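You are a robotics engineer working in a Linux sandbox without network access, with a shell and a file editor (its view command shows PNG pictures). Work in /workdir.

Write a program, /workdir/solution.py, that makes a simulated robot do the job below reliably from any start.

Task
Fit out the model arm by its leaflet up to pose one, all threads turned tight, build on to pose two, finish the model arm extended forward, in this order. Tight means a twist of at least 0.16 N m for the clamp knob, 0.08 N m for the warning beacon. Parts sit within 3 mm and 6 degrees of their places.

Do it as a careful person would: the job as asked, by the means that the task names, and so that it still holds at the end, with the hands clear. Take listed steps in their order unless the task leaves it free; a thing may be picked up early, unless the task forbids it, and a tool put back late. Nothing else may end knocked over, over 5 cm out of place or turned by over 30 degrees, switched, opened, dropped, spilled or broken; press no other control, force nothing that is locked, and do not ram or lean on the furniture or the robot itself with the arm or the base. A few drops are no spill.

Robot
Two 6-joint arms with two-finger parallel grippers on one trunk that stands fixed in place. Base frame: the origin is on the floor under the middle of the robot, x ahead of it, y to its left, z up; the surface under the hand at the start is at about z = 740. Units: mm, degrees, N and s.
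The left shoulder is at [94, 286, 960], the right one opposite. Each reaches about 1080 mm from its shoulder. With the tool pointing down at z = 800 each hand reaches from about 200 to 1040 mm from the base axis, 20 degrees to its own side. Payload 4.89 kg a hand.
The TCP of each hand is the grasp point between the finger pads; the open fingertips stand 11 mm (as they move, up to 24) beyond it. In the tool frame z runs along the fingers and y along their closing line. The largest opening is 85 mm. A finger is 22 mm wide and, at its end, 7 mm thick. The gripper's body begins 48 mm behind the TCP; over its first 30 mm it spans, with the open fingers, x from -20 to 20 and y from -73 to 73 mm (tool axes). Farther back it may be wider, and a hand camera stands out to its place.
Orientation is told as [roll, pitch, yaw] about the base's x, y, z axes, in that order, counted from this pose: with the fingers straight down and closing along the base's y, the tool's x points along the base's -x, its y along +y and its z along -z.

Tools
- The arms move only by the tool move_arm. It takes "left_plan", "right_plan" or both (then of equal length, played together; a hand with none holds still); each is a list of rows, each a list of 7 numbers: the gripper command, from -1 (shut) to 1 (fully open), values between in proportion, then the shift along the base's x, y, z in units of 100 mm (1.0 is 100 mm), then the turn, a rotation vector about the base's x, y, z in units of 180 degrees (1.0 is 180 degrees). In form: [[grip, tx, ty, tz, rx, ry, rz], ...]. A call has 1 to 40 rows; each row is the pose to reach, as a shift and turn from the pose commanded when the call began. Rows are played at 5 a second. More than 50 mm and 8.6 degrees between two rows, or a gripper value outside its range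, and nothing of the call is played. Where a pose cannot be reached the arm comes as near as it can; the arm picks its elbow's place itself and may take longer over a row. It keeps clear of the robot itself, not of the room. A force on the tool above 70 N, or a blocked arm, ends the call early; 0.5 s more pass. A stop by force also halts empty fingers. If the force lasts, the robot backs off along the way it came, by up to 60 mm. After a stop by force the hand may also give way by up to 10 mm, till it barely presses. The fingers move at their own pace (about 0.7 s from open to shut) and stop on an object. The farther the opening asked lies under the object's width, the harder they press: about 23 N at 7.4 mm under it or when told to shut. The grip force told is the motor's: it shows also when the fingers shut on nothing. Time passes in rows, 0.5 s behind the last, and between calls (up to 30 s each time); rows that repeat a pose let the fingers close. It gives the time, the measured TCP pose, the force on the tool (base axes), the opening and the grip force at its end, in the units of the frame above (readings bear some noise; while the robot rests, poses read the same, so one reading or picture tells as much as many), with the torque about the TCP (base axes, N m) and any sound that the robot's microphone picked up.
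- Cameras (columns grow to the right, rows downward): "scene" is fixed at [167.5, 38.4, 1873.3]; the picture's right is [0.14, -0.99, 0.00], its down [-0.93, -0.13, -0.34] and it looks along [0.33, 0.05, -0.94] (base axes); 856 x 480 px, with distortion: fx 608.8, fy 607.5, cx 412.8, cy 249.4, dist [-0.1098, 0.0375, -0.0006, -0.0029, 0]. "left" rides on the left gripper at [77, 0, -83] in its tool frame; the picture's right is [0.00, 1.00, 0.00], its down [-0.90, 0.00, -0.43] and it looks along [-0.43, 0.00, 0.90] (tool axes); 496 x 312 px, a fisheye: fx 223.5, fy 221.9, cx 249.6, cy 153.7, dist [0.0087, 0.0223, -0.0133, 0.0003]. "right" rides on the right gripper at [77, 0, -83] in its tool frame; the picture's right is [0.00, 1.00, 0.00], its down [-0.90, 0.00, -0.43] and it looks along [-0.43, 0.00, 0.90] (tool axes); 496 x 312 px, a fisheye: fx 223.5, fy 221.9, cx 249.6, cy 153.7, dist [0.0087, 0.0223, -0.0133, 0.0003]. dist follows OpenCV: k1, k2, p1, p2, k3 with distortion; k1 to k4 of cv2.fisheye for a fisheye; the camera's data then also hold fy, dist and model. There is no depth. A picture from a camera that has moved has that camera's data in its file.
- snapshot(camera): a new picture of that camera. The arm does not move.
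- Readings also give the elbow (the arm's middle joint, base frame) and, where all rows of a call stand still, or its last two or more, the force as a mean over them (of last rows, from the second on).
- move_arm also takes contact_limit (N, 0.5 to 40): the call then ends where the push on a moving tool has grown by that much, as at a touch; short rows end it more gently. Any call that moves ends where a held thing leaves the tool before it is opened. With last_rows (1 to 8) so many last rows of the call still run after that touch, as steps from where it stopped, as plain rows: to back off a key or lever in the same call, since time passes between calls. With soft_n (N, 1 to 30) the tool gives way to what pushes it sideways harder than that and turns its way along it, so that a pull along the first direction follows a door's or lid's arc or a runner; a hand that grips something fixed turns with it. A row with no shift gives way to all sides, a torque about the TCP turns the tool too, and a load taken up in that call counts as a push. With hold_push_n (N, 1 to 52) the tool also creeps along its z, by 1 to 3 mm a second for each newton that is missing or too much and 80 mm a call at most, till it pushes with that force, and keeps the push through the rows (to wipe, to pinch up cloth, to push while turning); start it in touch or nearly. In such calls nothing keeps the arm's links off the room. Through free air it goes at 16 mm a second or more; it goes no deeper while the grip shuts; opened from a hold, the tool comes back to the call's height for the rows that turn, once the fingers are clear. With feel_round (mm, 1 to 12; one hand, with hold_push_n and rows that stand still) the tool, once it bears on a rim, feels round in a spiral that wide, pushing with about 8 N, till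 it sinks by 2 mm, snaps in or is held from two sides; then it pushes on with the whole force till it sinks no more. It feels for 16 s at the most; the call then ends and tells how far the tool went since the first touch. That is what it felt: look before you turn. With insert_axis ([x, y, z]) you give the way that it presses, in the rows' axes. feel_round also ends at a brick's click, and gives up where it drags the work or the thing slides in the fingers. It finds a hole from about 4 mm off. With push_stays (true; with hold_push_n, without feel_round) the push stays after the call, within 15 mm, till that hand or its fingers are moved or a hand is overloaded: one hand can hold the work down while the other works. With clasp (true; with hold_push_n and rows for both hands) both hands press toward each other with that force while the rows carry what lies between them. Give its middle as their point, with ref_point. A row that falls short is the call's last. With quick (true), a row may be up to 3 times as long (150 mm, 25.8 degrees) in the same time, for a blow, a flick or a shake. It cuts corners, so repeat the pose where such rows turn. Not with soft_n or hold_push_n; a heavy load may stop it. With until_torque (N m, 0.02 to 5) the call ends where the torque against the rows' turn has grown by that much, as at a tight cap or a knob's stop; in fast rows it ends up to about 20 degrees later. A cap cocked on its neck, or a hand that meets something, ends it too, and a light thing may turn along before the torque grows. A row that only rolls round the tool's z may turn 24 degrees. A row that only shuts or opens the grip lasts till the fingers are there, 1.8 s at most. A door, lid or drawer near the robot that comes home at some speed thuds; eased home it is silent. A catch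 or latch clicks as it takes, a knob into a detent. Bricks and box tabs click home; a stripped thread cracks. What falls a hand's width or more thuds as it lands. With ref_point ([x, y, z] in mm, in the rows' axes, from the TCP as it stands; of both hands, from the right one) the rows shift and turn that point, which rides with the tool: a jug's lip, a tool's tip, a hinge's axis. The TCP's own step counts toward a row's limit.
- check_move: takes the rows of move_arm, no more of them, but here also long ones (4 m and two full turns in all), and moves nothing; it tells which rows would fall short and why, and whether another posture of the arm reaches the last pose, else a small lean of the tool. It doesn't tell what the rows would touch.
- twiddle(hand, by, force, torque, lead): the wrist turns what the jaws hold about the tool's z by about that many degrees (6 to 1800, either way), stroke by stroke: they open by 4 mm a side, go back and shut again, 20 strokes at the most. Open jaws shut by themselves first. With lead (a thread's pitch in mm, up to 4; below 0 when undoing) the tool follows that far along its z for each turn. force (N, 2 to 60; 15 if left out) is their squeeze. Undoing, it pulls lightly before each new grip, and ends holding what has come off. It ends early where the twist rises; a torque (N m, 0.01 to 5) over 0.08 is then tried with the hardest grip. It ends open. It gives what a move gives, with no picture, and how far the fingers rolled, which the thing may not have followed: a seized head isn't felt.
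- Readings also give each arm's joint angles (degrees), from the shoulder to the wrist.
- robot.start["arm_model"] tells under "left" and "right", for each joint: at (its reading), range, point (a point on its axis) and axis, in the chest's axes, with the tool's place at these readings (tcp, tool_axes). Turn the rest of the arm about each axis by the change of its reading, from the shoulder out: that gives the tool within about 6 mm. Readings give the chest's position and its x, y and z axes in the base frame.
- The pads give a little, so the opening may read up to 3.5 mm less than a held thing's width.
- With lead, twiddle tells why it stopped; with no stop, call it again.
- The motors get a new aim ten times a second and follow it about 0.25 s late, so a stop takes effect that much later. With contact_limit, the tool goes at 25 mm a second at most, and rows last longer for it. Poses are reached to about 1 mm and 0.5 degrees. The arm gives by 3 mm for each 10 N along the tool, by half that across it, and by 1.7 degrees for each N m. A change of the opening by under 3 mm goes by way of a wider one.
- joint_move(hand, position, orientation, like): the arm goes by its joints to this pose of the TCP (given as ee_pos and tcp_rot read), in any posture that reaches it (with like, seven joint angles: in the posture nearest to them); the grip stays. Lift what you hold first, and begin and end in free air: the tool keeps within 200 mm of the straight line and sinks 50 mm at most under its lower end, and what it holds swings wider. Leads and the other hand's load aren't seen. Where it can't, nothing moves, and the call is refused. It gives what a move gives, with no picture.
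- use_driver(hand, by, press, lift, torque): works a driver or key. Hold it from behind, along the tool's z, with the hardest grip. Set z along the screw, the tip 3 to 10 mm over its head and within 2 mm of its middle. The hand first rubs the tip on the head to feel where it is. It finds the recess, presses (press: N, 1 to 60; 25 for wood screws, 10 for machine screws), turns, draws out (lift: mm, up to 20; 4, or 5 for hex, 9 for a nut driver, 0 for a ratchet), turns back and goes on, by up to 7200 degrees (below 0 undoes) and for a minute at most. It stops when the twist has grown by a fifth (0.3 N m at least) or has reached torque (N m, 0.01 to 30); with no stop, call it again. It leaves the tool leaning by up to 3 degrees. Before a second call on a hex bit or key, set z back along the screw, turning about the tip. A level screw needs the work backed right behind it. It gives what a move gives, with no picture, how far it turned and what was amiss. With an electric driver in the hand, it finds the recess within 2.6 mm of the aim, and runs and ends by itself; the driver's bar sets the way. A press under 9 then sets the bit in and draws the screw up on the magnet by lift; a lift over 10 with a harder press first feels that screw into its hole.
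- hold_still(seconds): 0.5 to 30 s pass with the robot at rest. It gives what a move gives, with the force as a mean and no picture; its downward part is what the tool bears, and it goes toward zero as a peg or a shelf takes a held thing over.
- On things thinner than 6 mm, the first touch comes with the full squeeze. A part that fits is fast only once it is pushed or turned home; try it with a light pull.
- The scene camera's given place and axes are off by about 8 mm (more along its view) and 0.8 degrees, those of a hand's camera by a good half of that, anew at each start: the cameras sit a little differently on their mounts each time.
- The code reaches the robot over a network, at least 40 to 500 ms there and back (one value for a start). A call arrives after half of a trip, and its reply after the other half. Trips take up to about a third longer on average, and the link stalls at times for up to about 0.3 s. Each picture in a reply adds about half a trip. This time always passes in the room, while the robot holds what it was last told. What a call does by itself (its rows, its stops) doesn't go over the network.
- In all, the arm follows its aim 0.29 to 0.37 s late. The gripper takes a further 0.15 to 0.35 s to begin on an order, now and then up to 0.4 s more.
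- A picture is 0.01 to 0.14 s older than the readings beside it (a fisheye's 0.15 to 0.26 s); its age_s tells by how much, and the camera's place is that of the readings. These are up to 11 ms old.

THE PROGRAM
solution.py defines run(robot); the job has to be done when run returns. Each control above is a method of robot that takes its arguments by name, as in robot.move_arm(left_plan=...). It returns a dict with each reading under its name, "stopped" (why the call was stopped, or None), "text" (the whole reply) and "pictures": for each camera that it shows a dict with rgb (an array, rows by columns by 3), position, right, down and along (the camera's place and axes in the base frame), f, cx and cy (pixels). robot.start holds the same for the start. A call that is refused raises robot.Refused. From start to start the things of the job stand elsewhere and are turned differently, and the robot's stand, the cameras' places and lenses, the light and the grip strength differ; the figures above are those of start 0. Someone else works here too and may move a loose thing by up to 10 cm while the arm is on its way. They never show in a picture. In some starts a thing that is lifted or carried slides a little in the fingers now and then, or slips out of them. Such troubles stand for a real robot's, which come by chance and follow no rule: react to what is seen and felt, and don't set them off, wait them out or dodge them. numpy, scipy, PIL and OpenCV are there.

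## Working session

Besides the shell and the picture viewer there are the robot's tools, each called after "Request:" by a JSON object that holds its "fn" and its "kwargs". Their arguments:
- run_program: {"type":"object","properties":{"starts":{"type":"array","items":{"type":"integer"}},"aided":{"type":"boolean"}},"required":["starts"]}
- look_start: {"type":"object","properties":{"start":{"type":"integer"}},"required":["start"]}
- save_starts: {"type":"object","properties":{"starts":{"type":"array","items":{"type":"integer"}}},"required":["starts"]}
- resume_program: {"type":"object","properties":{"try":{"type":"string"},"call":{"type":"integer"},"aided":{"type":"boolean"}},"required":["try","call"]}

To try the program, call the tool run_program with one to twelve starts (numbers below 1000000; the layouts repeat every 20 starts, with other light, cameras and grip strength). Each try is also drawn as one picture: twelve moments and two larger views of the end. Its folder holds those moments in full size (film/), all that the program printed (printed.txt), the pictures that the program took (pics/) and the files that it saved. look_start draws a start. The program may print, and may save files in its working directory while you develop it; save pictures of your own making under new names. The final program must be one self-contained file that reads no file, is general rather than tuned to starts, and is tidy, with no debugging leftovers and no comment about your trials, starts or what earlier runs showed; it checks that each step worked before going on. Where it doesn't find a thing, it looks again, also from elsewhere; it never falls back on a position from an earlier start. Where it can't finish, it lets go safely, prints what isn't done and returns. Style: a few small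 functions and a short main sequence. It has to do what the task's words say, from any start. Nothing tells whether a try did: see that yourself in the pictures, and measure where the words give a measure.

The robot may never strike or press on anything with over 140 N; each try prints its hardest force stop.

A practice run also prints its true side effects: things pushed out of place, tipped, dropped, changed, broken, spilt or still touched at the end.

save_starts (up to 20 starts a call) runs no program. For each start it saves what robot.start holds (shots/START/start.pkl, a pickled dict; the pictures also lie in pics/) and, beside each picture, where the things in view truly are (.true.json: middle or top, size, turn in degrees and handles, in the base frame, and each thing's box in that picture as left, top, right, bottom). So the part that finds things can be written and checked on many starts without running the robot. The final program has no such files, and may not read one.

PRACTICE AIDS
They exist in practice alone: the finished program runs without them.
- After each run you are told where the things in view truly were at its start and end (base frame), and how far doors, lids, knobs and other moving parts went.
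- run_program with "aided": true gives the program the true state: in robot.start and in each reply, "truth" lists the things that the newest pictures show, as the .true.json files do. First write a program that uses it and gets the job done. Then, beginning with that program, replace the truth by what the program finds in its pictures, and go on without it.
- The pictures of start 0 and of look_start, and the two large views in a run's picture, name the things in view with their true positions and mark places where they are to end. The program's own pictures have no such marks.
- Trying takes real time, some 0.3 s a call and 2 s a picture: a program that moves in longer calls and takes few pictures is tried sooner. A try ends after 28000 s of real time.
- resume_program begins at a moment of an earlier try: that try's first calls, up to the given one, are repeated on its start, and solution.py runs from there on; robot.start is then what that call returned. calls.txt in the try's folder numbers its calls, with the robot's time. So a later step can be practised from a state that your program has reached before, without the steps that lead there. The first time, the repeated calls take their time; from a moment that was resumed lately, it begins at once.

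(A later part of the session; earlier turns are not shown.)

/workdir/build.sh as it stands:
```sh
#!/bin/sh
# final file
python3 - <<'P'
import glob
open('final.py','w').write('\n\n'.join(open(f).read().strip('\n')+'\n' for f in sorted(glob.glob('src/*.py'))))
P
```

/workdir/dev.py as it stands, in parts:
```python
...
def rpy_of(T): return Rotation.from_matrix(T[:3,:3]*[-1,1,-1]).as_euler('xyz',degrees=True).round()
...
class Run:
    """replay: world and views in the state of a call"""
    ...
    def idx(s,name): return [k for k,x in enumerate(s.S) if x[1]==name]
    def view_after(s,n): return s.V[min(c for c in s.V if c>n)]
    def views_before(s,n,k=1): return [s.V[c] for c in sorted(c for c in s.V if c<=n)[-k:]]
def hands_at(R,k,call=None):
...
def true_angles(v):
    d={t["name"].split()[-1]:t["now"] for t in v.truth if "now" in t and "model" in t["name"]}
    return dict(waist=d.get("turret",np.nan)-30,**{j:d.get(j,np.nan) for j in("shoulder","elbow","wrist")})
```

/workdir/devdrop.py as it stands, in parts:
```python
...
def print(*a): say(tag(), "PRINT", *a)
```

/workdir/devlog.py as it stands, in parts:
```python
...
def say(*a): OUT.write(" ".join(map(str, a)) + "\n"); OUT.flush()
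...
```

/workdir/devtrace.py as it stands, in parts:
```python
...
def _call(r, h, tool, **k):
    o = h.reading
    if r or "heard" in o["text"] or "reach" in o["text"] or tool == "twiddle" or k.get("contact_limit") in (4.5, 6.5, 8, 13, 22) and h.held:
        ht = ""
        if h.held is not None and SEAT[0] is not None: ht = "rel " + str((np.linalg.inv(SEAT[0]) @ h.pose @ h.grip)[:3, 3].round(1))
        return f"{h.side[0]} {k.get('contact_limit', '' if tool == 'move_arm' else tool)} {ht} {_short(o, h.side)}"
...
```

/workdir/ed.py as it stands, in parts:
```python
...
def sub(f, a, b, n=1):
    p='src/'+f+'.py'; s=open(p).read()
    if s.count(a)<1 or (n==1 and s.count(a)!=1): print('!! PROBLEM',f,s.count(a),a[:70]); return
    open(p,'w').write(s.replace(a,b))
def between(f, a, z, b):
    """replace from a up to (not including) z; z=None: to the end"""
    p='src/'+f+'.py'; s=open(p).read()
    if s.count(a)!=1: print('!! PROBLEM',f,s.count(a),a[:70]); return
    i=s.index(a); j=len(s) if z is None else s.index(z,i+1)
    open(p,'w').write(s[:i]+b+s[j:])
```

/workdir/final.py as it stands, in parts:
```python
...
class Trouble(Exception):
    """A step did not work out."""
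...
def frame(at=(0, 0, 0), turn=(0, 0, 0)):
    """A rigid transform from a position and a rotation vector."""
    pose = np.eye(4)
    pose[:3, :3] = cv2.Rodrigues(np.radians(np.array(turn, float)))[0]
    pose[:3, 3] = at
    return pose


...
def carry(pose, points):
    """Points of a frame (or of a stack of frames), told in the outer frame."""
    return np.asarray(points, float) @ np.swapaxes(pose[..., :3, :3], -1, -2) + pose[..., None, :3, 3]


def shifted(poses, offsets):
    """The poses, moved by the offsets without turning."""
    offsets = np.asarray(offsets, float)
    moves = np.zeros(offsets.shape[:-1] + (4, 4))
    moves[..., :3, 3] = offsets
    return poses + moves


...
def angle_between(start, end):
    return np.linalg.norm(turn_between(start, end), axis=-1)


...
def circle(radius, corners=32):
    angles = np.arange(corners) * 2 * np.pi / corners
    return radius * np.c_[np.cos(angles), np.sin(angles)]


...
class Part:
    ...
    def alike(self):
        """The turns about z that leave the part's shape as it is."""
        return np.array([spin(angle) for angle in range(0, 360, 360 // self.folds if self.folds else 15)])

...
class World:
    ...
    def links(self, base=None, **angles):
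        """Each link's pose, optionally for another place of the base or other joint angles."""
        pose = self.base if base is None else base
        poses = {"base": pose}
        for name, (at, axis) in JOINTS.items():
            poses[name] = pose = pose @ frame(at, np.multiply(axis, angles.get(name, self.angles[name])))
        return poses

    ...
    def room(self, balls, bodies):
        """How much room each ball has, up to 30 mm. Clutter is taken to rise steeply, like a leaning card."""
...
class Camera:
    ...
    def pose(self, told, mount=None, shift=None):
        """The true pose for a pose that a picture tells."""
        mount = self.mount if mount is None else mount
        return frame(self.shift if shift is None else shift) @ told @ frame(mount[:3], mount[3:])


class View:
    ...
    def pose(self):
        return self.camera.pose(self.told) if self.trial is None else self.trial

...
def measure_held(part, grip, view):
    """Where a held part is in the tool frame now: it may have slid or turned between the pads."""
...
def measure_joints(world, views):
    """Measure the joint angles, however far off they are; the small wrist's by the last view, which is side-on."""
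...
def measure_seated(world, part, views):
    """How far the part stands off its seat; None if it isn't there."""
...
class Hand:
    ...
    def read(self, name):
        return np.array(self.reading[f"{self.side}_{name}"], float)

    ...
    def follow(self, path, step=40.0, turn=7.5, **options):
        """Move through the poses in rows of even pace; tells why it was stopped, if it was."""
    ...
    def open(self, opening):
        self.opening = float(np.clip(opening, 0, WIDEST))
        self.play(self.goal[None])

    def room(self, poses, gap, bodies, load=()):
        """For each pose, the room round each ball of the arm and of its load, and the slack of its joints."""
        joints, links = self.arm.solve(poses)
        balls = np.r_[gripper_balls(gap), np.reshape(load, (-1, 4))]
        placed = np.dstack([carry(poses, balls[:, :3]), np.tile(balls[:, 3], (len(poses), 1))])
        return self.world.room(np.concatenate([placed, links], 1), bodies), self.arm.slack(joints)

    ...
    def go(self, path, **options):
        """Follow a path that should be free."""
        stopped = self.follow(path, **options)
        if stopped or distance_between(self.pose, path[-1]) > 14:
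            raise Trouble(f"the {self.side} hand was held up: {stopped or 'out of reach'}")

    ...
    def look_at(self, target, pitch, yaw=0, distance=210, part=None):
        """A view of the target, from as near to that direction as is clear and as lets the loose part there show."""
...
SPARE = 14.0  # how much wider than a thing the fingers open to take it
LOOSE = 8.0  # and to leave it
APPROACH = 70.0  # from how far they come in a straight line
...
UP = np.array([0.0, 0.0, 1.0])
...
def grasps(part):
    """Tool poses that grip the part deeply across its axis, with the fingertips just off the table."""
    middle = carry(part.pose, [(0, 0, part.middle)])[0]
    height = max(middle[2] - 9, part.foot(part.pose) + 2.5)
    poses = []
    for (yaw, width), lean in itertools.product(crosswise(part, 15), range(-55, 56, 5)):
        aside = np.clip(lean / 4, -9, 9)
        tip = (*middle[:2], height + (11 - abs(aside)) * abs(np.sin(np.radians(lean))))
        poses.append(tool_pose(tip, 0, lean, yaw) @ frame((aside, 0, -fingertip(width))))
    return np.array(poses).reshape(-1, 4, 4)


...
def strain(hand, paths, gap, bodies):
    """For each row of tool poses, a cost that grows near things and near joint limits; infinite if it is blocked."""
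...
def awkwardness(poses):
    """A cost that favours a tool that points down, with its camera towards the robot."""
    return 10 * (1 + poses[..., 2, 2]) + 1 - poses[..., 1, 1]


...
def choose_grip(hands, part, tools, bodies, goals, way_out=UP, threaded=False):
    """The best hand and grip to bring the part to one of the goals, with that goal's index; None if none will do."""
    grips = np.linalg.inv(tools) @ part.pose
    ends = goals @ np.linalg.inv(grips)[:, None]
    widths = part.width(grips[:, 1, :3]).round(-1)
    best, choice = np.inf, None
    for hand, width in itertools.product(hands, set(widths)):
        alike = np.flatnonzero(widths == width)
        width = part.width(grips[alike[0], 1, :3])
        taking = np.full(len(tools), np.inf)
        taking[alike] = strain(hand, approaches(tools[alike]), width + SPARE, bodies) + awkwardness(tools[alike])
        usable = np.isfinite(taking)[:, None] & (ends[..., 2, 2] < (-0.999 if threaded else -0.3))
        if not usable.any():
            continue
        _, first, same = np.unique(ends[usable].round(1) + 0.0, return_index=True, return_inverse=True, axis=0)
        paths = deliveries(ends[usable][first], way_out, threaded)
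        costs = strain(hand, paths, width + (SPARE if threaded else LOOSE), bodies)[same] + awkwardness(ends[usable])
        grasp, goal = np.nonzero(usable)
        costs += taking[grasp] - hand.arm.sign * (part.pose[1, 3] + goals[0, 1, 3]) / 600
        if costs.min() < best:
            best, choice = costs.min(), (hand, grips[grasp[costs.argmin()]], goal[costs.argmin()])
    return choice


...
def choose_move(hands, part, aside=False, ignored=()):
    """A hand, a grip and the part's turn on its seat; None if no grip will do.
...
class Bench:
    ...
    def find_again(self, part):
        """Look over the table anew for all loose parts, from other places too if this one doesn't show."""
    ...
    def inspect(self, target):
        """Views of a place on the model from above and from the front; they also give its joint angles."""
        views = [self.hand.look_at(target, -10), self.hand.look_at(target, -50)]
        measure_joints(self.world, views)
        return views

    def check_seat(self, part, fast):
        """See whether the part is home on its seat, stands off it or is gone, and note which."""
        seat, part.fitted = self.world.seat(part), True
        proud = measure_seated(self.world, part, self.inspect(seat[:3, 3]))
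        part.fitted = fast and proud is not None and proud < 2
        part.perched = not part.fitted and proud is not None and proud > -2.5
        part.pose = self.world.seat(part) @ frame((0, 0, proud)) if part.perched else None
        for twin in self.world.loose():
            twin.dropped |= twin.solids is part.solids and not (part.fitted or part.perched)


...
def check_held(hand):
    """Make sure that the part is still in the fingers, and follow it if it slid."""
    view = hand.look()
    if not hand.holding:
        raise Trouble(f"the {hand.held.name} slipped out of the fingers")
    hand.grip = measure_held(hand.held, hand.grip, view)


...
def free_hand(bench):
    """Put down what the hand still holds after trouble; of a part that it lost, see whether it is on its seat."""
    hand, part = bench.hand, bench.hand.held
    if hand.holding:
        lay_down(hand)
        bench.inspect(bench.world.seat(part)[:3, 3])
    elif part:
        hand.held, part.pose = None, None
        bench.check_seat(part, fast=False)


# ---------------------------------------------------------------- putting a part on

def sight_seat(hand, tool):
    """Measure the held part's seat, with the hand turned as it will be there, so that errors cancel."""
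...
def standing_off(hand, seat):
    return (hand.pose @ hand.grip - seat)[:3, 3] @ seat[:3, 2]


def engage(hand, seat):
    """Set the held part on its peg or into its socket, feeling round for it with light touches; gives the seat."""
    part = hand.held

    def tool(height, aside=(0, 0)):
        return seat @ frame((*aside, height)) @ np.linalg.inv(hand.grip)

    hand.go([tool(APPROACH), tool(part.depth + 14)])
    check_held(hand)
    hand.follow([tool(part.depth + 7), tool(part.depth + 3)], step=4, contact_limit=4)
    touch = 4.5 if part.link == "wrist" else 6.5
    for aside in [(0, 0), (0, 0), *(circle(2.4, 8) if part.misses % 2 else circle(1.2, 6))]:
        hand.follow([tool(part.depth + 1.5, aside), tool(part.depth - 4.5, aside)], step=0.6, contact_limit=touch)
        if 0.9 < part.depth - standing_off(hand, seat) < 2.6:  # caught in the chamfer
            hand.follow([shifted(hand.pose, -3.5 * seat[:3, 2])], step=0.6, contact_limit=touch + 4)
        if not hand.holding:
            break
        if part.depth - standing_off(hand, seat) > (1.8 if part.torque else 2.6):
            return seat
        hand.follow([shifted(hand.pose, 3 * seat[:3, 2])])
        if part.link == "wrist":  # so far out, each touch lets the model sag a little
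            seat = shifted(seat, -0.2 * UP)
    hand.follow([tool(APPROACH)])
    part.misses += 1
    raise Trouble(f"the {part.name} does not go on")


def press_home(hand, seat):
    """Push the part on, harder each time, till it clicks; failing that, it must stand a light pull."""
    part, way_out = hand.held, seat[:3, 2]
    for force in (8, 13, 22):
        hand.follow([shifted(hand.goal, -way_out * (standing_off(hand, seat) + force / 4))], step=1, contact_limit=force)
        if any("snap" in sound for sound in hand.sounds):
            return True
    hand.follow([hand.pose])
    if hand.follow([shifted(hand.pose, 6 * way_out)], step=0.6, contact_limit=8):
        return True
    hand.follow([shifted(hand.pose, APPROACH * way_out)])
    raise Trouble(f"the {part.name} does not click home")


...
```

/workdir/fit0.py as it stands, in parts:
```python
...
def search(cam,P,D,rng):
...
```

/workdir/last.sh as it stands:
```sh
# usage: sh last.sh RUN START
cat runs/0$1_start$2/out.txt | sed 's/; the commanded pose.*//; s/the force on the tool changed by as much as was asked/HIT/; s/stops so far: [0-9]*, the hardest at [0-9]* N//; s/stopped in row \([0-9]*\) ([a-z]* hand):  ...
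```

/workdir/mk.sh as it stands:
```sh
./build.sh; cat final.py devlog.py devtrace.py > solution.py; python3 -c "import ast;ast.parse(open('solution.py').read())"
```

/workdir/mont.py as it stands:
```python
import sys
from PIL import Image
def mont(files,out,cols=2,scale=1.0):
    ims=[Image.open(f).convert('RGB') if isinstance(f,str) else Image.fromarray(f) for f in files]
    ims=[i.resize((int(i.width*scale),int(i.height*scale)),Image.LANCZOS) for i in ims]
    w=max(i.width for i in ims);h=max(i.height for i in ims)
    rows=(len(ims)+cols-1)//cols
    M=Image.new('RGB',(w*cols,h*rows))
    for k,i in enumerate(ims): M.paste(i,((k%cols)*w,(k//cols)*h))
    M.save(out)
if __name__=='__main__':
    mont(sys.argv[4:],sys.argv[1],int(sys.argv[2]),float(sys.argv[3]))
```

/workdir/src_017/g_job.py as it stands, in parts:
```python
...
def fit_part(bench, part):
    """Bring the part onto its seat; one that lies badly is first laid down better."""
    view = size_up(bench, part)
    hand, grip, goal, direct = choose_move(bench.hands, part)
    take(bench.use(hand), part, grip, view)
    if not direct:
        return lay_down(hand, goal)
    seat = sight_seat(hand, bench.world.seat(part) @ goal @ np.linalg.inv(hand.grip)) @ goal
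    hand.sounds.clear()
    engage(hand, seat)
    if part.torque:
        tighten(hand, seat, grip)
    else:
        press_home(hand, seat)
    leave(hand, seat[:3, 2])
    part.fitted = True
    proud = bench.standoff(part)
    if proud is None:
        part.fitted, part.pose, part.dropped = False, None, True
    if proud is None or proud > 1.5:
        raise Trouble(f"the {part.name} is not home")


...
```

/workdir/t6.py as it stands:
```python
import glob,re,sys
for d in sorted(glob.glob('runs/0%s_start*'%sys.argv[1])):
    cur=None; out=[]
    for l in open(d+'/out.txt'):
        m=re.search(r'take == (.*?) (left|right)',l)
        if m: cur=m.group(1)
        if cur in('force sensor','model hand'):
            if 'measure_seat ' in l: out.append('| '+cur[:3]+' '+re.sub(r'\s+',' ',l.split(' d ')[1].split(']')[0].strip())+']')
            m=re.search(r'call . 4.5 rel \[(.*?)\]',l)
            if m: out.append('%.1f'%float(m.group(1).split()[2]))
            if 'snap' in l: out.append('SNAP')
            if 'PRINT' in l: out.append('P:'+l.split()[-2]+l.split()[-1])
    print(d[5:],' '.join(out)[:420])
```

View /workdir/v/a.png

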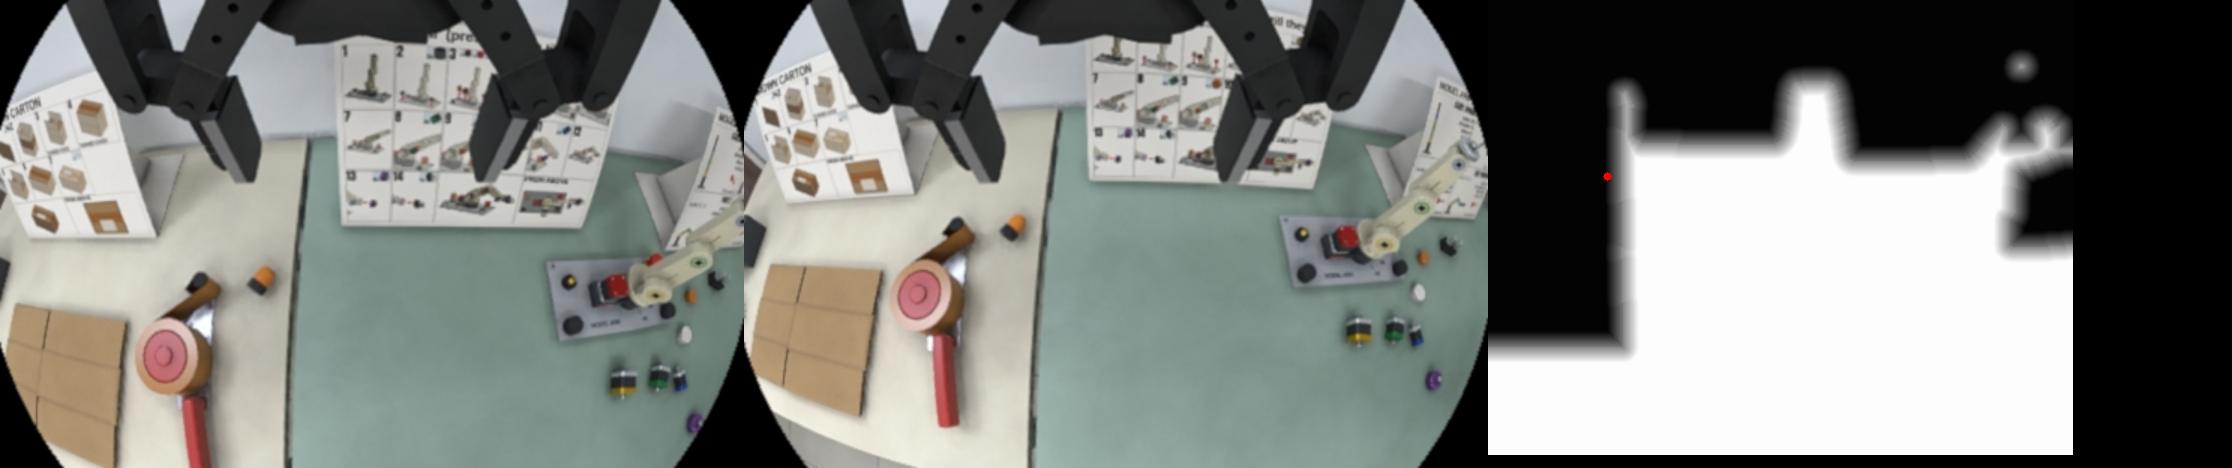

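```bash
cd /workdir && cp -r src src_020 && cat ed.py && python3 - <<'E'
from ed import *
sub('g_job','''        seat, part.fitted = self.world.seat(part), True
        proud = measure_seated(self.world, part, self.inspect(seat[:3, 3]))
        part.fitted = fast and proud is not None and proud < 2
''','''        part.fitted = True
        views = self.inspect(self.world.seat(part)[:3, 3])
        proud = measure_seated(self.world, part, views)
        part.fitted = fast and proud is not None and proud < 2
        if not part.fitted:
            measure_joints(self.world, views)
''')
sub('g_job','self.hand.look_at(target, -50)]','self.hand.look_at(target, -50, distance=170)]')
sub('g_job','''        bench.check_seat(part, fast=False)
''','''        bench.check_seat(part, fast=False)
        if not part.perched:
            bench.find_again(part)
''')
between('g_job','def engage(','def press_home','''def engage(hand, seat):
    """Set the held part on its peg or into its socket, feeling round for it with light touches; gives the seat."""
    part, way_out = hand.held, seat[:3, 2]
    touch, sag = (2.5, 0.4) if part.link == "wrist" else (6.5, 0.0)  # so far out, the model gives way to each touch

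    def tool(height, aside=(0, 0)):
        return seat @ frame((*aside, height)) @ np.linalg.inv(hand.grip)

    def depth():
        return part.depth - standing_off(hand, seat)

    hand.go([tool(APPROACH), tool(part.depth + 14)])
    check_held(hand)
    hand.follow([tool(part.depth + 7), tool(part.depth + 3)], step=4, contact_limit=4)
    for aside in [(0, 0), (0, 0), *(circle(2.4, 8) if part.misses % 2 else circle(1.2, 6))]:
        seat = shifted(seat, -sag * UP)
        hand.follow([tool(part.depth + 1.5, aside), tool(part.depth - 4.5, aside)], step=0.6, contact_limit=touch)
        if 0.9 < depth() < 2.6:  # caught in the chamfer
            hand.follow([shifted(hand.pose, -3.5 * way_out)], step=0.6, contact_limit=touch + 4)
        if not hand.holding:
            break
        if depth() > (1.8 if part.torque else 2.6):
            return seat
        if sag:
            seat = shifted(seat, -depth() * way_out)
        hand.follow([shifted(hand.pose, 3 * way_out)])
    hand.follow([tool(APPROACH)])
    part.misses += 1
    raise Trouble(f"the {part.name} does not go on")


''')
sub('f_plan','''    middle = carry(part.pose, [(0, 0, part.middle)])[0]
    height''','''    lying = abs(part.pose[2, 2]) < 0.5  # then the fingers are kept from sticking out beyond its face
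    middle = carry(part.pose, [(0, 0, max(part.middle, 14.5 * lying))])[0]
    height''')
sub('f_plan','''        costs = strain(hand, paths, width + (SPARE if threaded else LOOSE), bodies)[same] + awkwardness(ends[usable])
        grasp, goal = np.nonzero(usable)
        costs += taking[grasp] -''','''        giving = strain(hand, paths, width + (SPARE if threaded else LOOSE), bodies)
        giving[hand.room(paths[:, 0], width, bodies)[0].min(1) < 0] = np.inf
        grasp, goal = np.nonzero(usable)
        costs = giving[same] + awkwardness(ends[usable])
        costs += taking[grasp] -''')
E
./build.sh; cat t3.py; cat t5.py | head -30
```

```text
import sys
def sub(f, a, b, n=1):
    p='src/'+f+'.py'; s=open(p).read()
    if s.count(a)<1 or (n==1 and s.count(a)!=1): print('!! PROBLEM',f,s.count(a),a[:70]); return
    open(p,'w').write(s.replace(a,b))
def between(f, a, z, b):
    """replace from a up to (not including) z; z=None: to the end"""
    p='src/'+f+'.py'; s=open(p).read()
    if s.count(a)!=1: print('!! PROBLEM',f,s.count(a),a[:70]); return
    i=s.index(a); j=len(s) if z is None else s.index(z,i+1)
    open(p,'w').write(s[:i]+b+s[j:])
from dev import *
import sys
R=Run(18,int(sys.argv[1]))
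ks=R.idx('fit_part')
def tilt(P): return round(np.degrees(np.arccos(np.clip(P[2,2],-1,1))))
done=set(); t0=time.time()
for k in ks:
    w,H,h=hands_at(R,k)
    name=[s for s in ORDER if s in w.parts and not w.parts[s].fitted][0]
    if name in done or name=='front clamp knob': continue
    done.add(name); p=w.parts[name]
    if len(sys.argv)>2 and not any(a in name for a in sys.argv[2:]): continue
    spot=frame(w.free_spot(p))
    for rest in p.rests:
        out=[]
        for yaw in (0,45,90,135,180,225,270,315):
            if abs(rest[2,2])>.99 and yaw>45: continue
            p.pose=spot@spin(yaw)@rest; chain=[]; p.moves=0
            for i in range(5):
                m=choose_move(H,p)
                if m is None: chain.append('X'); break
                if m[2] is not None: chain.append('S'); break
                hd=m[0]; hd.held,hd.grip=p,m[1]; hd.reading=dict(hd.reading,**{hd.side+'_finger_gap':p.width(m[1][1,:3])})
                try: g=choose_rest(hd); p.pose=p.resting(g,w.table); up=(g-p.pose)[2,3]
                except Trouble: chain.append('noplace'); break
                finally: hd.held=None; p.moves+=1
                chain.append(str(tilt(p.pose))+"^"*int(up>1))
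            out.append('>'.join(map(str,chain)))
        print(name,tilt(rest),' | '.join(out),flush=True)
print(time.time()-t0)
from dev import *
import sys
R=Run(18,int(sys.argv[1])); rng=np.random.default_rng(int(sys.argv[1])); done=set(); N=int(sys.argv[2])
for k in R.idx('fit_part'):
    w,H,h=hands_at(R,k)
    name=[s for s in ORDER if s in w.parts and not w.parts[s].fitted][0]
    if name in done: continue
    done.add(name); p=w.parts[name]; bad=[]; n=0; seat=w.seat(p)[:3,3]
    while n<N:
        xy=seat[:2]+(-50,0)+rng.normal(0,55,2); rest=p.rests[rng.integers(2 if 'motor' not in name or 'red' in name else 1)]
        p.pose=frame((*xy,w.floor((*xy,740))))@spin(rng.uniform(0,360))@frame(-carry(rest,[p.centre])[0]*(1,1,0))@rest
        pts=carry(p.pose,p.corners); fl=[w.floor(q) for q in pts]
        if w.room(np.c_[pts+(0,0,1),np.zeros(len(pts))],w.bodies(p)).min()<0 or w.room(np.array([[*p.place,5]]),w.bodies(p)).min()<0: continue
        n+=1
        if choose_move(H,p) is None: bad.append((p.place-w.base[:3,3]).round().astype(int).tolist()+[int(p.pose[2,2]<.5)])
    print(name,len(bad),'/',N,bad,flush=True)
```

```bash
cd /workdir && cat > t.py <<'E'
from dev import *
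import sys
for s in map(int,sys.argv[1:]):
    R=Run(20,s); out=[]
    ks=R.idx('take')
    for k in ks:
        w,H,h=hands_at(R,k)
        n=R.S[k][0]; nxt=[l for l in open(f'runs/020_start{s}/out.txt') if ' take == ' in l and 0<int(l.split()[0])-n<=14]
        if not nxt: continue
        name=' '.join(nxt[0].split('== ')[1].split(' [')[0].split()[:-1]); p=w.parts[name]
        old=np.array(nxt[0].split('[')[1].split(']')[0].split(),float)
        m=choose_move(H,p)
        if m is None: print(s,name,'NONE'); continue
        new=rpy_of(p.pose@np.linalg.inv(m[1]))
        if abs((new-old+180)%360-180).max()>6: print(s,n,name,'tilt %.0f'%np.degrees(np.arccos(np.clip(p.pose[2,2],-1,1))),old,new,m[2] is not None)
E
(python3 t.py 24 36 21 > o0.txt &  python3 t3.py 3 knob stop beacon encoder sensor hand > o1.txt; wait); cat o0.txt o1.txt
```

```text
24 445 white encoder tilt 89 [ -0. -10. -63.] [  0.   5. -64.] True
24 496 white encoder tilt 89 [  0. -10. -90.] [  0.   5. -90.] True
24 652 white encoder tilt 89 [ -0. -10. -45.] [  0.   5. -44.] True
24 753 white encoder tilt 88 [  -0.  -10. -135.] [   0.    5. -135.] True
24 804 white encoder tilt 88 [ -0. -10.  -0.] [-0.  5. -0.] True
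24 849 orange encoder tilt 0 [  0. -25.   0.] [  0.  40. -90.] True
36 476 orange encoder tilt 0 [  0. -25.  30.] [  0.  40. -60.] True
21 557 force sensor tilt 0 [ 0. 25.  7.] [ -0. -25. -10.] True
rear clamp knob 0 S | S
rear clamp knob 90 0>S | 0>S | 0>S | 0>S | 90>0>S | 0>S | 0>S | 0>S
rear clamp knob 180 90>0>S | 90>0>S
stop button 0 S | S
stop button 75 S | S | S | S | S | S | S | S
stop button 180 75>S | 75>S
31.73194456100464
```

```bash
cd /workdir && (python3 t3.py 0 beacon encoder sensor hand > o1.txt & cat > t.py <<'E'
from dev import *
import importlib.util,glob
src='\n\n'.join(open(f).read() for f in sorted(glob.glob('src_020/*.py')))
old={}; exec(src,old)
for s,n,name in ((24,849,'orange encoder'),(36,476,'orange encoder'),(21,557,'force sensor')):
    R=Run(20,s); k=[k for k in R.idx('take') if R.S[k][0]==n][0]
    w,H,h=hands_at(R,k); p=w.parts[name]
    for f in (old['choose_move'],choose_move):
        m=f(H,p); print(s,m[0].side,rpy_of(p.pose@np.linalg.inv(m[1])),m[2] is not None)
E
python3 t.py; wait); cat o1.txt
```

```text
24 right [  0.  40. -90.] True
24 right [  0.  40. -90.] True
36 right [  0.  40. -60.] True
36 right [  0.  40. -60.] True
21 right [ -0. -25. -10.] True
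21 right [ -0. -25. -10.] True
warning beacon 0 S | S
warning beacon 90 0>S | 0>S | 0>S | 0>S | 90>0>S | 0>S | 0>S | 0>S
warning beacon 180 90>0>S | 90>0>S
white encoder 0 S | S
white encoder 90 S | S | S | S | S | S | S | S
white encoder 180 90>S | 90>S
orange encoder 0 S | S
orange encoder 90 S | S | S | S | S | S | S | S
orange encoder 180 90>S | 90>S
force sensor 0 S | S
force sensor 90 90>0>S | 0>S | 0>S | 0>S | 0>S | 0>S | 0>S | 90>0>S
force sensor 150 90>0>S | 90>0>S | 90>0>S | 90>0>S | 90>0>S | 90>0>S | 90>0>S | 90>0>S
force sensor 180 90>0>S | 90>0>S
model hand 0 S | S
model hand 90 90>0>S | 0>S | 0>S | 0>S | 0>S | 0>S | 0>S | 0>S
model hand 180 S | 90>0>S
model hand 90 S | S | S | S | S | S | S | S
46.65800476074219
```

```bash
cd /workdir && sed -i 's/k.get("contact_limit") in (4.5, 6.5, 8, 13, 22)/k.get("contact_limit") in (2.5, 6.5, 8, 10.5, 13, 22)/' devtrace.py && sed -i 's/call \. 4\.5 rel/call . 2.5 rel/' t6.py && cat > e1.py <<'E'
def body(b):
    h=b.hand; w=b.world; p=h.held
    check_held(h)
    turn=min(p.alike(),key=lambda t: angle_between(w.seat(p)@t,h.pose@h.grip))
    h.follow([shifted(h.pose,50*w.seat(p)[:3,2])])
    for off in ((0,0,0),(0,0,2),(0,0,-2),(1.8,0,0),(-1.8,0,0),(0,0,0)):
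        b.inspect(w.seat(p)[:3,3])
        seat=sight_seat(h,w.seat(p)@turn@np.linalg.inv(h.grip))@turn
        say('TEST',off); p.misses=0; h.sounds.clear()
        try: seat=engage(h,shifted(seat,off)); say('ENGAGED',round(standing_off(h,seat),1),h.sounds)
        except Trouble as e: say('FAILED'); continue
        if h.sounds: break
        h.follow([shifted(h.pose,10*seat[:3,2])],step=1); h.follow([shifted(h.pose,60*seat[:3,2])])
E
python3 mkexp.py 20 21 934 e1.py
```

```text
(934, 'check_held') 21540
```

Request:
{"fn": "resume_program", "kwargs": {"try": "020_start21", "call": 934, "aided": true}}

```text
start 21: the program ran to its end; ended at 2225 s after 191 calls; force stops 0; side effects: model hand is still touched; picture: runs/022_start21/film.png
truly, at the start (base frame, mm): clamp knob middle [564.0, 433.0, 750.0], turned -67.0 degrees; clamp knob middle [823.0, 289.0, 750.0], turned -83.0 degrees; warning beacon middle [672.0, 350.0, 760.0], turned -97.0 degrees; stop button middle [527.0, 137.0, 752.0], turned -163.0 degrees; red motor middle [773.0, -71.0, 758.0], turned -177.0 degrees; yellow motor middle [630.0, 123.0, 757.0], turned -91.0 degrees; white encoder middle [774.0, -236.0, 747.0], turned 132.0 degrees; green motor middle [619.0, 182.0, 754.0], turned -104.0 degrees; orange encoder middle [674.0, 46.0, 747.0], turned 55.0 degrees; blue motor middle [605.0, -39.0, 750.0], turned -90.0 degrees; force sensor middle [706.0, -163.0, 752.0], turned 161.0 degrees; model hand middle [630.0, -152.0, 763.0], turned -115.0 degrees; model arm wrist middle [788.0, 69.0, 1022.0], turned to -0.0 degrees (shut -100.0, open 100.0); model arm elbow middle [783.0, 72.0, 957.0], turned to 0.0 degrees (shut -30.0, open 135.0); model arm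 shoulder middle [766.0, 82.0, 871.0], turned to 0.0 degrees (shut -30.0, open 90.0); model arm turret middle [759.0, 86.0, 808.0], turned to -0.0 degrees (shut -30.0, open 30.0)
truly, at the end (base frame, mm): clamp knob middle [724.0, 218.0, 758.0], turned -68.0 degrees; clamp knob middle [724.0, -8.0, 758.0], turned 43.0 degrees; warning beacon middle [795.0, 208.0, 781.0], turned -123.0 degrees; red motor middle [770.0, 146.0, 786.0], turned -180.0 degrees; yellow motor middle [720.0, 80.0, 830.0], turned -89.0 degrees; white encoder middle [694.0, 80.0, 830.0], turned 90.0 degrees; green motor middle [738.0, 1.0, 873.0], turned 90.0 degrees; orange encoder middle [712.0, 1.0, 873.0], turned -90.0 degrees; blue motor middle [763.0, -70.0, 825.0], turned -90.0 degrees; force sensor middle [784.0, -112.0, 823.0], turned 0.0 degrees; model hand middle [785.0, -212.0, 821.0], turned 0.0 degrees; model arm wrist middle [790.0, -87.0, 824.0], turned to -30.6 degrees (shut -100.0, open 100.0); pose card middle [940.0, -157.0, 873.0], turned -92.0 degrees; model arm elbow middle [785.0, -30.0, 852.0], turned to 62.4 degrees (shut -30.0, open 135.0); model arm shoulder middle [765.0, 44.0, 849.0], turned to 61.7 degrees (shut -30.0, open 90.0); model arm turret middle [757.0, 80.0, 808.0], turned to 29.7 degrees (shut -30.0, open 30.0)
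truly, parts that move: model arm wrist turns from -100 (shut) to 100 (open) degrees: -0 at the start, -31.2 to -0 on the way, -30.6 at the end; model arm elbow turns from -30 (shut) to 135 (open) degrees: 0 at the start, 0 to 62.4 on the way, 62.4 at the end; model arm shoulder turns from -30 (shut) to 90 (open) degrees: 0 at the start, 0 to 61.7 on the way, 61.7 at the end; model arm turret turns from -30 (shut) to 30 (open) degrees: -0 at the start, -0 to 30 on the way, 29.7 at the end
```

```bash
cd /workdir && sh last.sh 22 21 | cut -c1-120
```

```text
 2 1881 held [0 20 90] d [-1.2 0.5 -0.5] 0.1 err [-1.7 -0.3 0.1] y1 t90 
 9 1893 joints [-0.1 60.1 60.8 -31.3] true [nan 60.2 60.7 -30.4]
 18 1908 seat 2 d [-0.1 0 -0.3] 0.0
TEST (0, 0, 0)
 21 1911 held [0 20 90] d [-0.4 0.2 0.3] 0.0 err [-1.9 -0.2 -0.5] y1 t90 
 23 1917 r 2.5 rel [-0.6 -0.7 8.2] F [0.3 0 -1.3] gap 42.1 r8 HIT
 25 1921 r 2.5 rel [0.4 -1.8 6.9] F [-0.2 0.7 -2.3] gap 42.1 r11 HIT
 26 1924 r 6.5 rel [0.2 -1 3.7] F [-0.1 -1.1 -3.3] gap 42.1 
ENGAGED 3.5 []
 34 1938 joints [-0.1 60.2 60.7 -31.2] true [nan 60.3 60.6 -31]
 43 1953 seat 2 d [-0 0 -0.4] 0.0
TEST (0, 0, 2)
 46 1956 held [-0 20 90] d [-0.2 0 0.3] -0.0 err [-1 0.2 -0.6] y0 t90 
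 48 1961 r 2.5 rel [0.8 1.9 8.5] F [-0.4 -0.3 -0.6] gap 42.1 r6 HIT
 50 1965 r 2.5 rel [-0.1 1.9 8.4] F [0 -1.5 -0.4] gap 42.1 r8 HIT
 52 1969 r 2.5 rel [1.3 0.7 8.6] F [0.3 -0.3 0] gap 42.1 r10 HIT
 54 1974 r 2.5 rel [0.9 1.7 8.6] F [0.6 -0.3 -0.6] gap 42.1 r10 HIT
 56 1978 r 2.5 rel [-0.6 0.7 8.4] F [-0.5 -1.2 -0.3] gap 42.1 r11 HIT
 58 1982 r 2.5 rel [-1.4 0.1 8.5] F [-1.6 0.2 -0.5] gap 42.1 r11 HIT
 60 1986 r 2.5 rel [-0.7 -2.3 8.2] F [0.1 -0.3 -0.1] gap 42.1 r11 HIT
 62 1990 r 2.5 rel [-0 -2.9 7.5] F [-1.4 -0.5 -0.5] gap 42.1 r10 HIT
FAILED
 70 2002 joints [-0.1 60.5 61.2 -31.4] true [nan 60.6 61.1 -30.7]
 79 2017 seat 2 d [0.2 -0 -0.4] 0.1
TEST (0, 0, -2)
 82 2020 held [-0 20 90] d [-0.2 0 0.3] -0.0 err [-1.8 0.6 -0.6] y0 t90 
 84 2027 r 2.5 rel [-0.1 -2.4 4] F [1.7 -0.1 0.1] gap 42.1 
ENGAGED 3.9 []
 92 2041 joints [-0.1 60.6 61.3 -31.4] true [nan 60.7 61.1 -30.7]
 101 2056 seat 2 d [-0.1 -0 -0.2] 0.0
TEST (1.8, 0, 0)
 104 2059 held [-0 19 90] d [-0.1 -0 0.2] -0.1 err [-1.9 -0.1 -1.2] y0 t91 
 106 2065 r 2.5 rel [2.3 -0.7 8.4] F [0.3 0.2 0] gap 42.1 r8 HIT
 108 2069 r 2.5 rel [2.5 -0.8 8.3] F [0.2 -0.7 -0.4] gap 42.1 r10 HIT
 110 2073 r 2.5 rel [3.1 -1.3 8.4] F [0.4 -0.5 -0.1] gap 42.1 r9 HIT
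 112 2077 r 2.5 rel [2.7 -0.7 8.1] F [0.6 -0.5 -0.4] gap 42.1 r11 HIT
 114 2081 r 2.5 rel [1.9 -1.1 8.4] F [-0.2 -0.6 -0.8] gap 42.1 r11 HIT
 116 2086 r 2.5 rel [0.4 -3.3 7.2] F [-0.2 -1.1 -2.1] gap 42.1 r12 HIT
 117 2088 r 6.5 rel [-0 -3.1 6.5] F [1 0.1 -0.5] gap 42.1 r7 HIT
 119 2093 r 2.5 rel [0.2 -3.8 2.2] F [0.3 0.5 0.2] gap 42.1 
ENGAGED 3.7 []
 127 2107 joints [-0.1 60.9 61.7 -31.9] true [nan 61 61.6 -31.1]
 136 2122 seat 2 d [0.1 -0 -0] 0.0
TEST (-1.8, 0, 0)
 139 2125 held [-0 20 90] d [-0.2 -0 0.2] -0.1 err [-1.9 0.9 -1.5] y0 t90 
 141 2131 r 2.5 rel [-2 -1 8] F [-0.2 -1.1 -0.1] gap 42.1 r10 HIT
 143 2135 r 2.5 rel [-1.8 -0.7 8.2] F [0.1 -0.8 -0.9] gap 42.1 r9 HIT
 145 2139 r 2.5 rel [-0.7 -1.1 7.9] F [-0.2 0 -0.9] gap 42.1 r10 HIT
 147 2143 r 2.5 rel [-0.8 -0.4 7.9] F [0.6 -0.7 0.5] gap 42.1 r10 HIT
 149 2147 r 2.5 rel [-2.8 -0.7 8] F [0.8 -0.4 -0.3] gap 42.1 r11 HIT
 151 2151 r 2.5 rel [-2.6 -3 8.2] F [0.3 -1.3 -0.6] gap 42.1 r10 HIT
 153 2155 r 2.5 rel [-2 -4.1 7.8] F [-0.6 0.3 -0.4] gap 42.1 r10 HIT
 155 2159 r 2.5 rel [-0.6 -5.4 7] F [1.1 -1.4 -0.5] gap 42.1 r9 HIT
FAILED
 163 2171 joints [-0.1 61.3 62.2 -31.5] true [nan 61.3 62 -30.7]
 172 2185 seat 2 d [-0.1 -0 -0.4] 0.0
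TEST (0, 0, 0)
 175 2188 held [0 18 90] d [-0.1 -0 0.2] -0.1 err [-1.4 0.7 -0.8] y0 t92 
 177 2194 r 2.5 rel [0.2 -0.1 8.4] F [-0.2 -0.3 -1] gap 42.1 r8 HIT
 179 2198 r 2.5 rel [-0.3 -1.3 8.2] F [0.1 -1 -0.2] gap 42.1 r10 HIT
 181 2202 r 2.5 rel [1.7 -1.9 8.1] F [-0.1 -1.1 -0.5] gap 42.1 r11 HIT
 183 2207 r 2.5 rel [1.2 -0.4 8.2] F [1.3 -0.5 -1.2] gap 42.1 r12 HIT
 185 2211 r 2.5 rel [-0.7 -1.5 8.1] F [0.2 -0.9 -0.9] gap 42.1 r9 HIT
 187 2215 r 2.5 rel [-0.6 -3.2 7.7] F [0.7 -0.2 -0.7] gap 42.1 r9 HIT
 189 2220 r 2.5 rel [-0 -4.2 3.9] F [1.8 -1.6 -1.8] gap 42.1 
ENGAGED 4.2 []
 191 2225 end cpu 20.274031707
```

```bash
cd /workdir && cat > t.py <<'E'
from dev import *
import re,collections
C=collections.defaultdict(list)
for d in sorted(glob.glob('runs/01[89]_start*')+glob.glob('runs/020_start*')):
    cur=None;n=0
    for l in open(d+'/out.txt'):
        m=re.search(r'take == (.*?) (left|right)',l)
        if m: cur=m.group(1)
        if 'measure_seat ' in l: n=0; live=True
        elif cur and re.search(r'call . (6.5|4.5) rel',l): n+=1
        elif n and ('does not go on' in l): C[cur].append('X'); n=0
        elif n and ('twiddle' in l or re.search('call . 8 rel',l)): C[cur].append(n); n=0
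for k,v in C.items(): print(k,dict(sorted(collections.Counter(map(str,v)).items())))
for d in sorted(glob.glob('runs/020_start*')):
    run,s=20,int(d.split('start')[1]); R=Run(run,s); seen={}; out=[]
    for k in R.idx('check_held'):
        w,H,h=hands_at(R,k); p=h.held
        if p is None or p.link!='wrist' or R.S[k-1][1]!='sight_seat': continue
        seen[p.name]=seen.get(p.name,0)+1
        if seen[p.name]>2: continue
        v=R.view_after(R.S[k][0]); t=[t for t in v.truth if t['name']==p.name]
        if not t: continue
        g=measure_held(p,h.grip,v); A=true_angles(v)
        piv=[x for x in R.V[min(R.V)].truth+v.truth if x['name'] in('model arm shoulder','model arm turret')][0]['pivot']
        for u in R.views_before(v.call,8)[::-1]:
            for j,a in true_angles(u).items():
                if np.isnan(A[j]): A[j]=a
        seat=w.links(frame((*piv[:2],740)),**A)['wrist']@p.seat
        a=(carry(w.seat(p),[(0,0,8)])-carry(seat,[(0,0,8)]))[0,2]; b=(carry(v.tool@g,[p.centre])[0]-t[0]['centre'])[2]
        out.append('%s %.1f-%.1f=%.1f'%(p.name[:3],a,b,a-b))
    print(s,'base %.1f'%(w.table-740),' | '.join(out))
E
python3 t.py
```

```text
rear clamp knob {'1': 31, '2': 2, '3': 1}
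front clamp knob {'1': 27, '2': 2, 'X': 8}
red motor {'1': 30, '2': 1}
stop button {'1': 21, '2': 5, '5': 1}
warning beacon {'1': 26, '2': 2, 'X': 2}
yellow motor {'1': 25, '2': 2}
white encoder {'1': 38, '2': 4, '8': 1, 'X': 19}
green motor {'1': 25, '2': 1, '5': 1}
orange encoder {'1': 26, 'X': 5}
blue motor {'1': 23, '2': 3}
force sensor {'1': 30, '16': 1, '2': 3, '3': 1, '8': 1, 'X': 4}
model hand {'1': 19, '2': 1, '4': 1, '9': 1, 'X': 21}
21 base 0.6 for 3.0-0.3=2.7 | for 1.0-1.1=-0.1 | mod 1.5-0.0=1.4 | mod 1.4--0.8=2.2
22 base 0.4 for 0.3-0.2=0.1 | mod 0.4-0.4=0.0
24 base 0.1 for 2.1-0.3=1.8 | for 0.8--0.2=1.0 | mod 0.3--0.1=0.4
26 base 0.4 for 1.4-0.1=1.3 | mod 0.4-0.5=-0.1
30 base 0.5 for 2.8-1.3=1.5 | mod 1.4-0.6=0.8
35 base 0.7 for 3.5-0.1=3.3 | for 1.1-0.3=0.8 | mod 1.7-0.3=1.4
36 base 0.6 for 0.1-0.5=-0.4 | mod 0.6-0.5=0.1
38 base 0.1 for 0.2-0.9=-0.7 | mod 0.2-0.2=0.0
39 base 0.3 for 0.3-0.2=0.1 | mod 0.9-1.0=-0.1
47 base -0.3 for 0.4-0.3=0.1 | mod 0.4-1.0=-0.6
```

```bash
cd /workdir && python3 - <<'E'
from ed import *
between('g_job','def engage(','def press_home','''def feelings(part):
    """Where round its seat to try a part. On the wrist it is mostly the height that is in doubt."""
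    if part.link == "wrist":
        return [(0, -0.3), (0, -1.7), (0, 1), (0, -3), (1.3, -1), (-1.3, -1), (1.3, 0.4), (-1.3, 0.4), (0, 2.4)]
    return [(0, 0), (0, 0), *(circle(2.4, 8) if part.misses % 2 else circle(1.2, 6))]


def engage(hand, seat):
    """Set the held part on its peg or into its socket, feeling round for it with light touches; gives the seat."""
    part, across, way_out = hand.held, hand.world.seat(hand.held)[:3, :2], seat[:3, 2]
    touch, sag = (2.5, 0.3) if part.link == "wrist" else (6.5, 0.0)  # so far out, the model gives way to each touch

    def tool(height, aside=(0, 0)):
        return shifted(seat @ np.linalg.inv(hand.grip), height * way_out + across @ aside)

    def depth():
        return part.depth - standing_off(hand, seat)

    hand.go([tool(APPROACH), tool(part.depth + 14)])
    check_held(hand)
    hand.follow([tool(part.depth + 7), tool(part.depth + 3)], step=4, contact_limit=4)
    for aside in feelings(part):
        seat = shifted(seat, -sag * UP)
        hand.follow([tool(part.depth + 1.5, aside), tool(part.depth - 4.5, aside)], step=0.6, contact_limit=touch)
        if 0.9 < depth() < 2.6:  # caught in the chamfer
            hand.follow([shifted(hand.pose, -3.5 * way_out)], step=0.6, contact_limit=touch + 4)
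        if not hand.holding:
            break
        if depth() > (1.8 if part.torque else 2.6):
            return seat
        if sag:
            seat = shifted(seat, -depth() * way_out)
        hand.follow([shifted(hand.pose, 3 * way_out)])
    hand.follow([tool(APPROACH)])
    part.misses += 1
    raise Trouble(f"the {part.name} does not go on")


''')
E
python3 mkexp.py 20 21 934 e1.py
```

```text
(934, 'check_held') 21540
```

Request:
{"fn": "resume_program", "kwargs": {"try": "020_start21", "call": 934, "aided": true}}

```text
start 21: the program ran to its end; ended at 2220 s after 183 calls; force stops 0; side effects: model hand is still touched; picture: runs/023_start21/film.png
truly, at the start (base frame, mm): clamp knob middle [564.0, 433.0, 750.0], turned -67.0 degrees; clamp knob middle [823.0, 289.0, 750.0], turned -83.0 degrees; warning beacon middle [672.0, 350.0, 760.0], turned -97.0 degrees; stop button middle [527.0, 137.0, 752.0], turned -163.0 degrees; red motor middle [773.0, -71.0, 758.0], turned -177.0 degrees; yellow motor middle [630.0, 123.0, 757.0], turned -91.0 degrees; white encoder middle [774.0, -236.0, 747.0], turned 132.0 degrees; green motor middle [619.0, 182.0, 754.0], turned -104.0 degrees; orange encoder middle [674.0, 46.0, 747.0], turned 55.0 degrees; blue motor middle [605.0, -39.0, 750.0], turned -90.0 degrees; force sensor middle [706.0, -163.0, 752.0], turned 161.0 degrees; model hand middle [630.0, -152.0, 763.0], turned -115.0 degrees; model arm wrist middle [788.0, 69.0, 1022.0], turned to -0.0 degrees (shut -100.0, open 100.0); model arm elbow middle [783.0, 72.0, 957.0], turned to 0.0 degrees (shut -30.0, open 135.0); model arm shoulder middle [766.0, 82.0, 871.0], turned to 0.0 degrees (shut -30.0, open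 90.0); model arm turret middle [759.0, 86.0, 808.0], turned to -0.0 degrees (shut -30.0, open 30.0)
truly, at the end (base frame, mm): clamp knob middle [724.0, 218.0, 758.0], turned -68.0 degrees; clamp knob middle [724.0, -8.0, 758.0], turned 43.0 degrees; warning beacon middle [795.0, 208.0, 781.0], turned -123.0 degrees; red motor middle [770.0, 146.0, 786.0], turned -180.0 degrees; yellow motor middle [720.0, 81.0, 830.0], turned -90.0 degrees; white encoder middle [694.0, 81.0, 830.0], turned 89.0 degrees; green motor middle [737.0, 1.0, 873.0], turned 89.0 degrees; orange encoder middle [712.0, 2.0, 873.0], turned -91.0 degrees; blue motor middle [761.0, -70.0, 826.0], turned -91.0 degrees; force sensor middle [782.0, -112.0, 823.0], turned -1.0 degrees; model hand middle [779.0, -211.0, 818.0], turned -1.0 degrees; model arm wrist middle [789.0, -87.0, 824.0], turned to -29.8 degrees (shut -100.0, open 100.0); pose card middle [940.0, -157.0, 873.0], turned -92.0 degrees; model arm elbow middle [783.0, -30.0, 852.0], turned to 62.3 degrees (shut -30.0, open 135.0); model arm shoulder middle [765.0, 44.0, 849.0], turned to 61.6 degrees (shut -30.0, open 90.0); model arm turret middle [757.0, 80.0, 808.0], turned to 29.0 degrees (shut -30.0, open 30.0)
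truly, parts that move: model arm wrist turns from -100 (shut) to 100 (open) degrees: -0 at the start, -30.4 to -0 on the way, -29.8 at the end; model arm elbow turns from -30 (shut) to 135 (open) degrees: 0 at the start, 0 to 62.3 on the way, 62.3 at the end; model arm shoulder turns from -30 (shut) to 90 (open) degrees: 0 at the start, 0 to 61.6 on the way, 61.6 at the end; model arm turret turns from -30 (shut) to 30 (open) degrees: -0 at the start, -0 to 30 on the way, 29 at the end
```

```bash
cd /workdir && sh last.sh 23 21 | grep -v " held \| seat " | sed 's/ F \[.*//' | cut -c1-120 | tr '\n' ';' | sed 's/TEST/\nTEST/g; s/ [0-9]* [0-9]* r / /g'
```

```text
 9 1893 joints [-0.1 60.1 60.9 -31.1] true [nan 60.2 60.7 -30.4];
TEST (0, 0, 0); 2.5 rel [-0.2 -1.2 7.7]; 2.5 rel [0.4 -2.3 7]; 2.5 rel [0.7 -0.5 8.4]; 2.5 rel [0.6 -3.6 7.7]; 2.5 rel [1.3 -2.6 7.6]; 2.5 rel [-1.3 -3.5 8]; 2.5 rel [1.7 -1.3 7.9]; 2.5 rel [-1 -2.7 8.3]; 2.5 rel [-0 -0.5 7.8];FAILED; 47 1964 joints [-0.1 60.5 61.3 -30.5] true [nan 60.6 61.2 -29.8];
TEST (0, 0, 2); 2.5 rel [-0.3 1.4 8.8]; 2.5 rel [-0.4 -1.3 8.4]; 2.5 rel [0 1.3 8.7]; 2.5 rel [-0.2 -2.5 7.3]; 6.5 rel [-0.5 -3 5.3];ENGAGED 4.6 []; 76 2018 joints [-0.5 60.7 61.6 -30.2] true [nan 60.8 61.4 -29.9];
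TEST (0, 0, -2); 2.5 rel [-0.1 -2.6 7.9]; 2.5 rel [-0.3 -5.3 8.6]; 2.5 rel [0.1 -2.5 5];ENGAGED 4.4 []; 102 2066 joints [-0.5 60.8 61.7 -29.9] true [nan 60.9 61.6 -30];
TEST (1.8, 0, 0); 2.5 rel [3.3 -0.9 8.9]; 2.5 rel [1.5 -2.9 8.1]; 2.5 rel [1.9 0 8.6]; 2.5 rel [1.4 -3.5 8.2]; 2.5 rel [3.8 -2.5 8.7]; 2.5 rel [0.6 -2.9 7.3]; 6.5 rel [0 -3.2 4.3];ENGAGED 3.6 []; 135 2128 joints [-0.5 61.1 62.1 -30.2] true [nan 61.2 61.9 -29.8];
TEST (-1.8, 0, 0); 2.5 rel [-1.9 -0.9 8.7]; 2.5 rel [-1.7 -2.4 8.6]; 2.5 rel [-1 0.3 8.4]; 2.5 rel [-1.8 -4.4 8.4]; 2.5 rel [0.6 -2.9 3.6];ENGAGED 3.2 []; 165 2185 joints [-0.9 61.3 62.3 -29.9] true [nan 61.4 62.2 -29.9];
TEST (0, 0, 0); 2.5 rel [-0.2 -1.3 8]; 2.5 rel [-0 -2.2 2.9];ENGAGED 2.8 []; 183 2219 end cpu 21.493426282;
```

```bash
cd /workdir && python3 - <<'E'
from ed import *
sub('g_job','if 0.9 < depth() < 2.6:','if 0.5 < depth() < 2.6:')
E
sed -i 's/for off in (.*):$/for off in ((0,0,0),(0,0,1),(0.8,0,0),(0,0,-3.5),(-0.8,0,0),(0,0,0),(0,0,-1)):/' e1.py; python3 mkexp.py 20 21 934 e1.py
```

```text
(934, 'check_held') 21540
```

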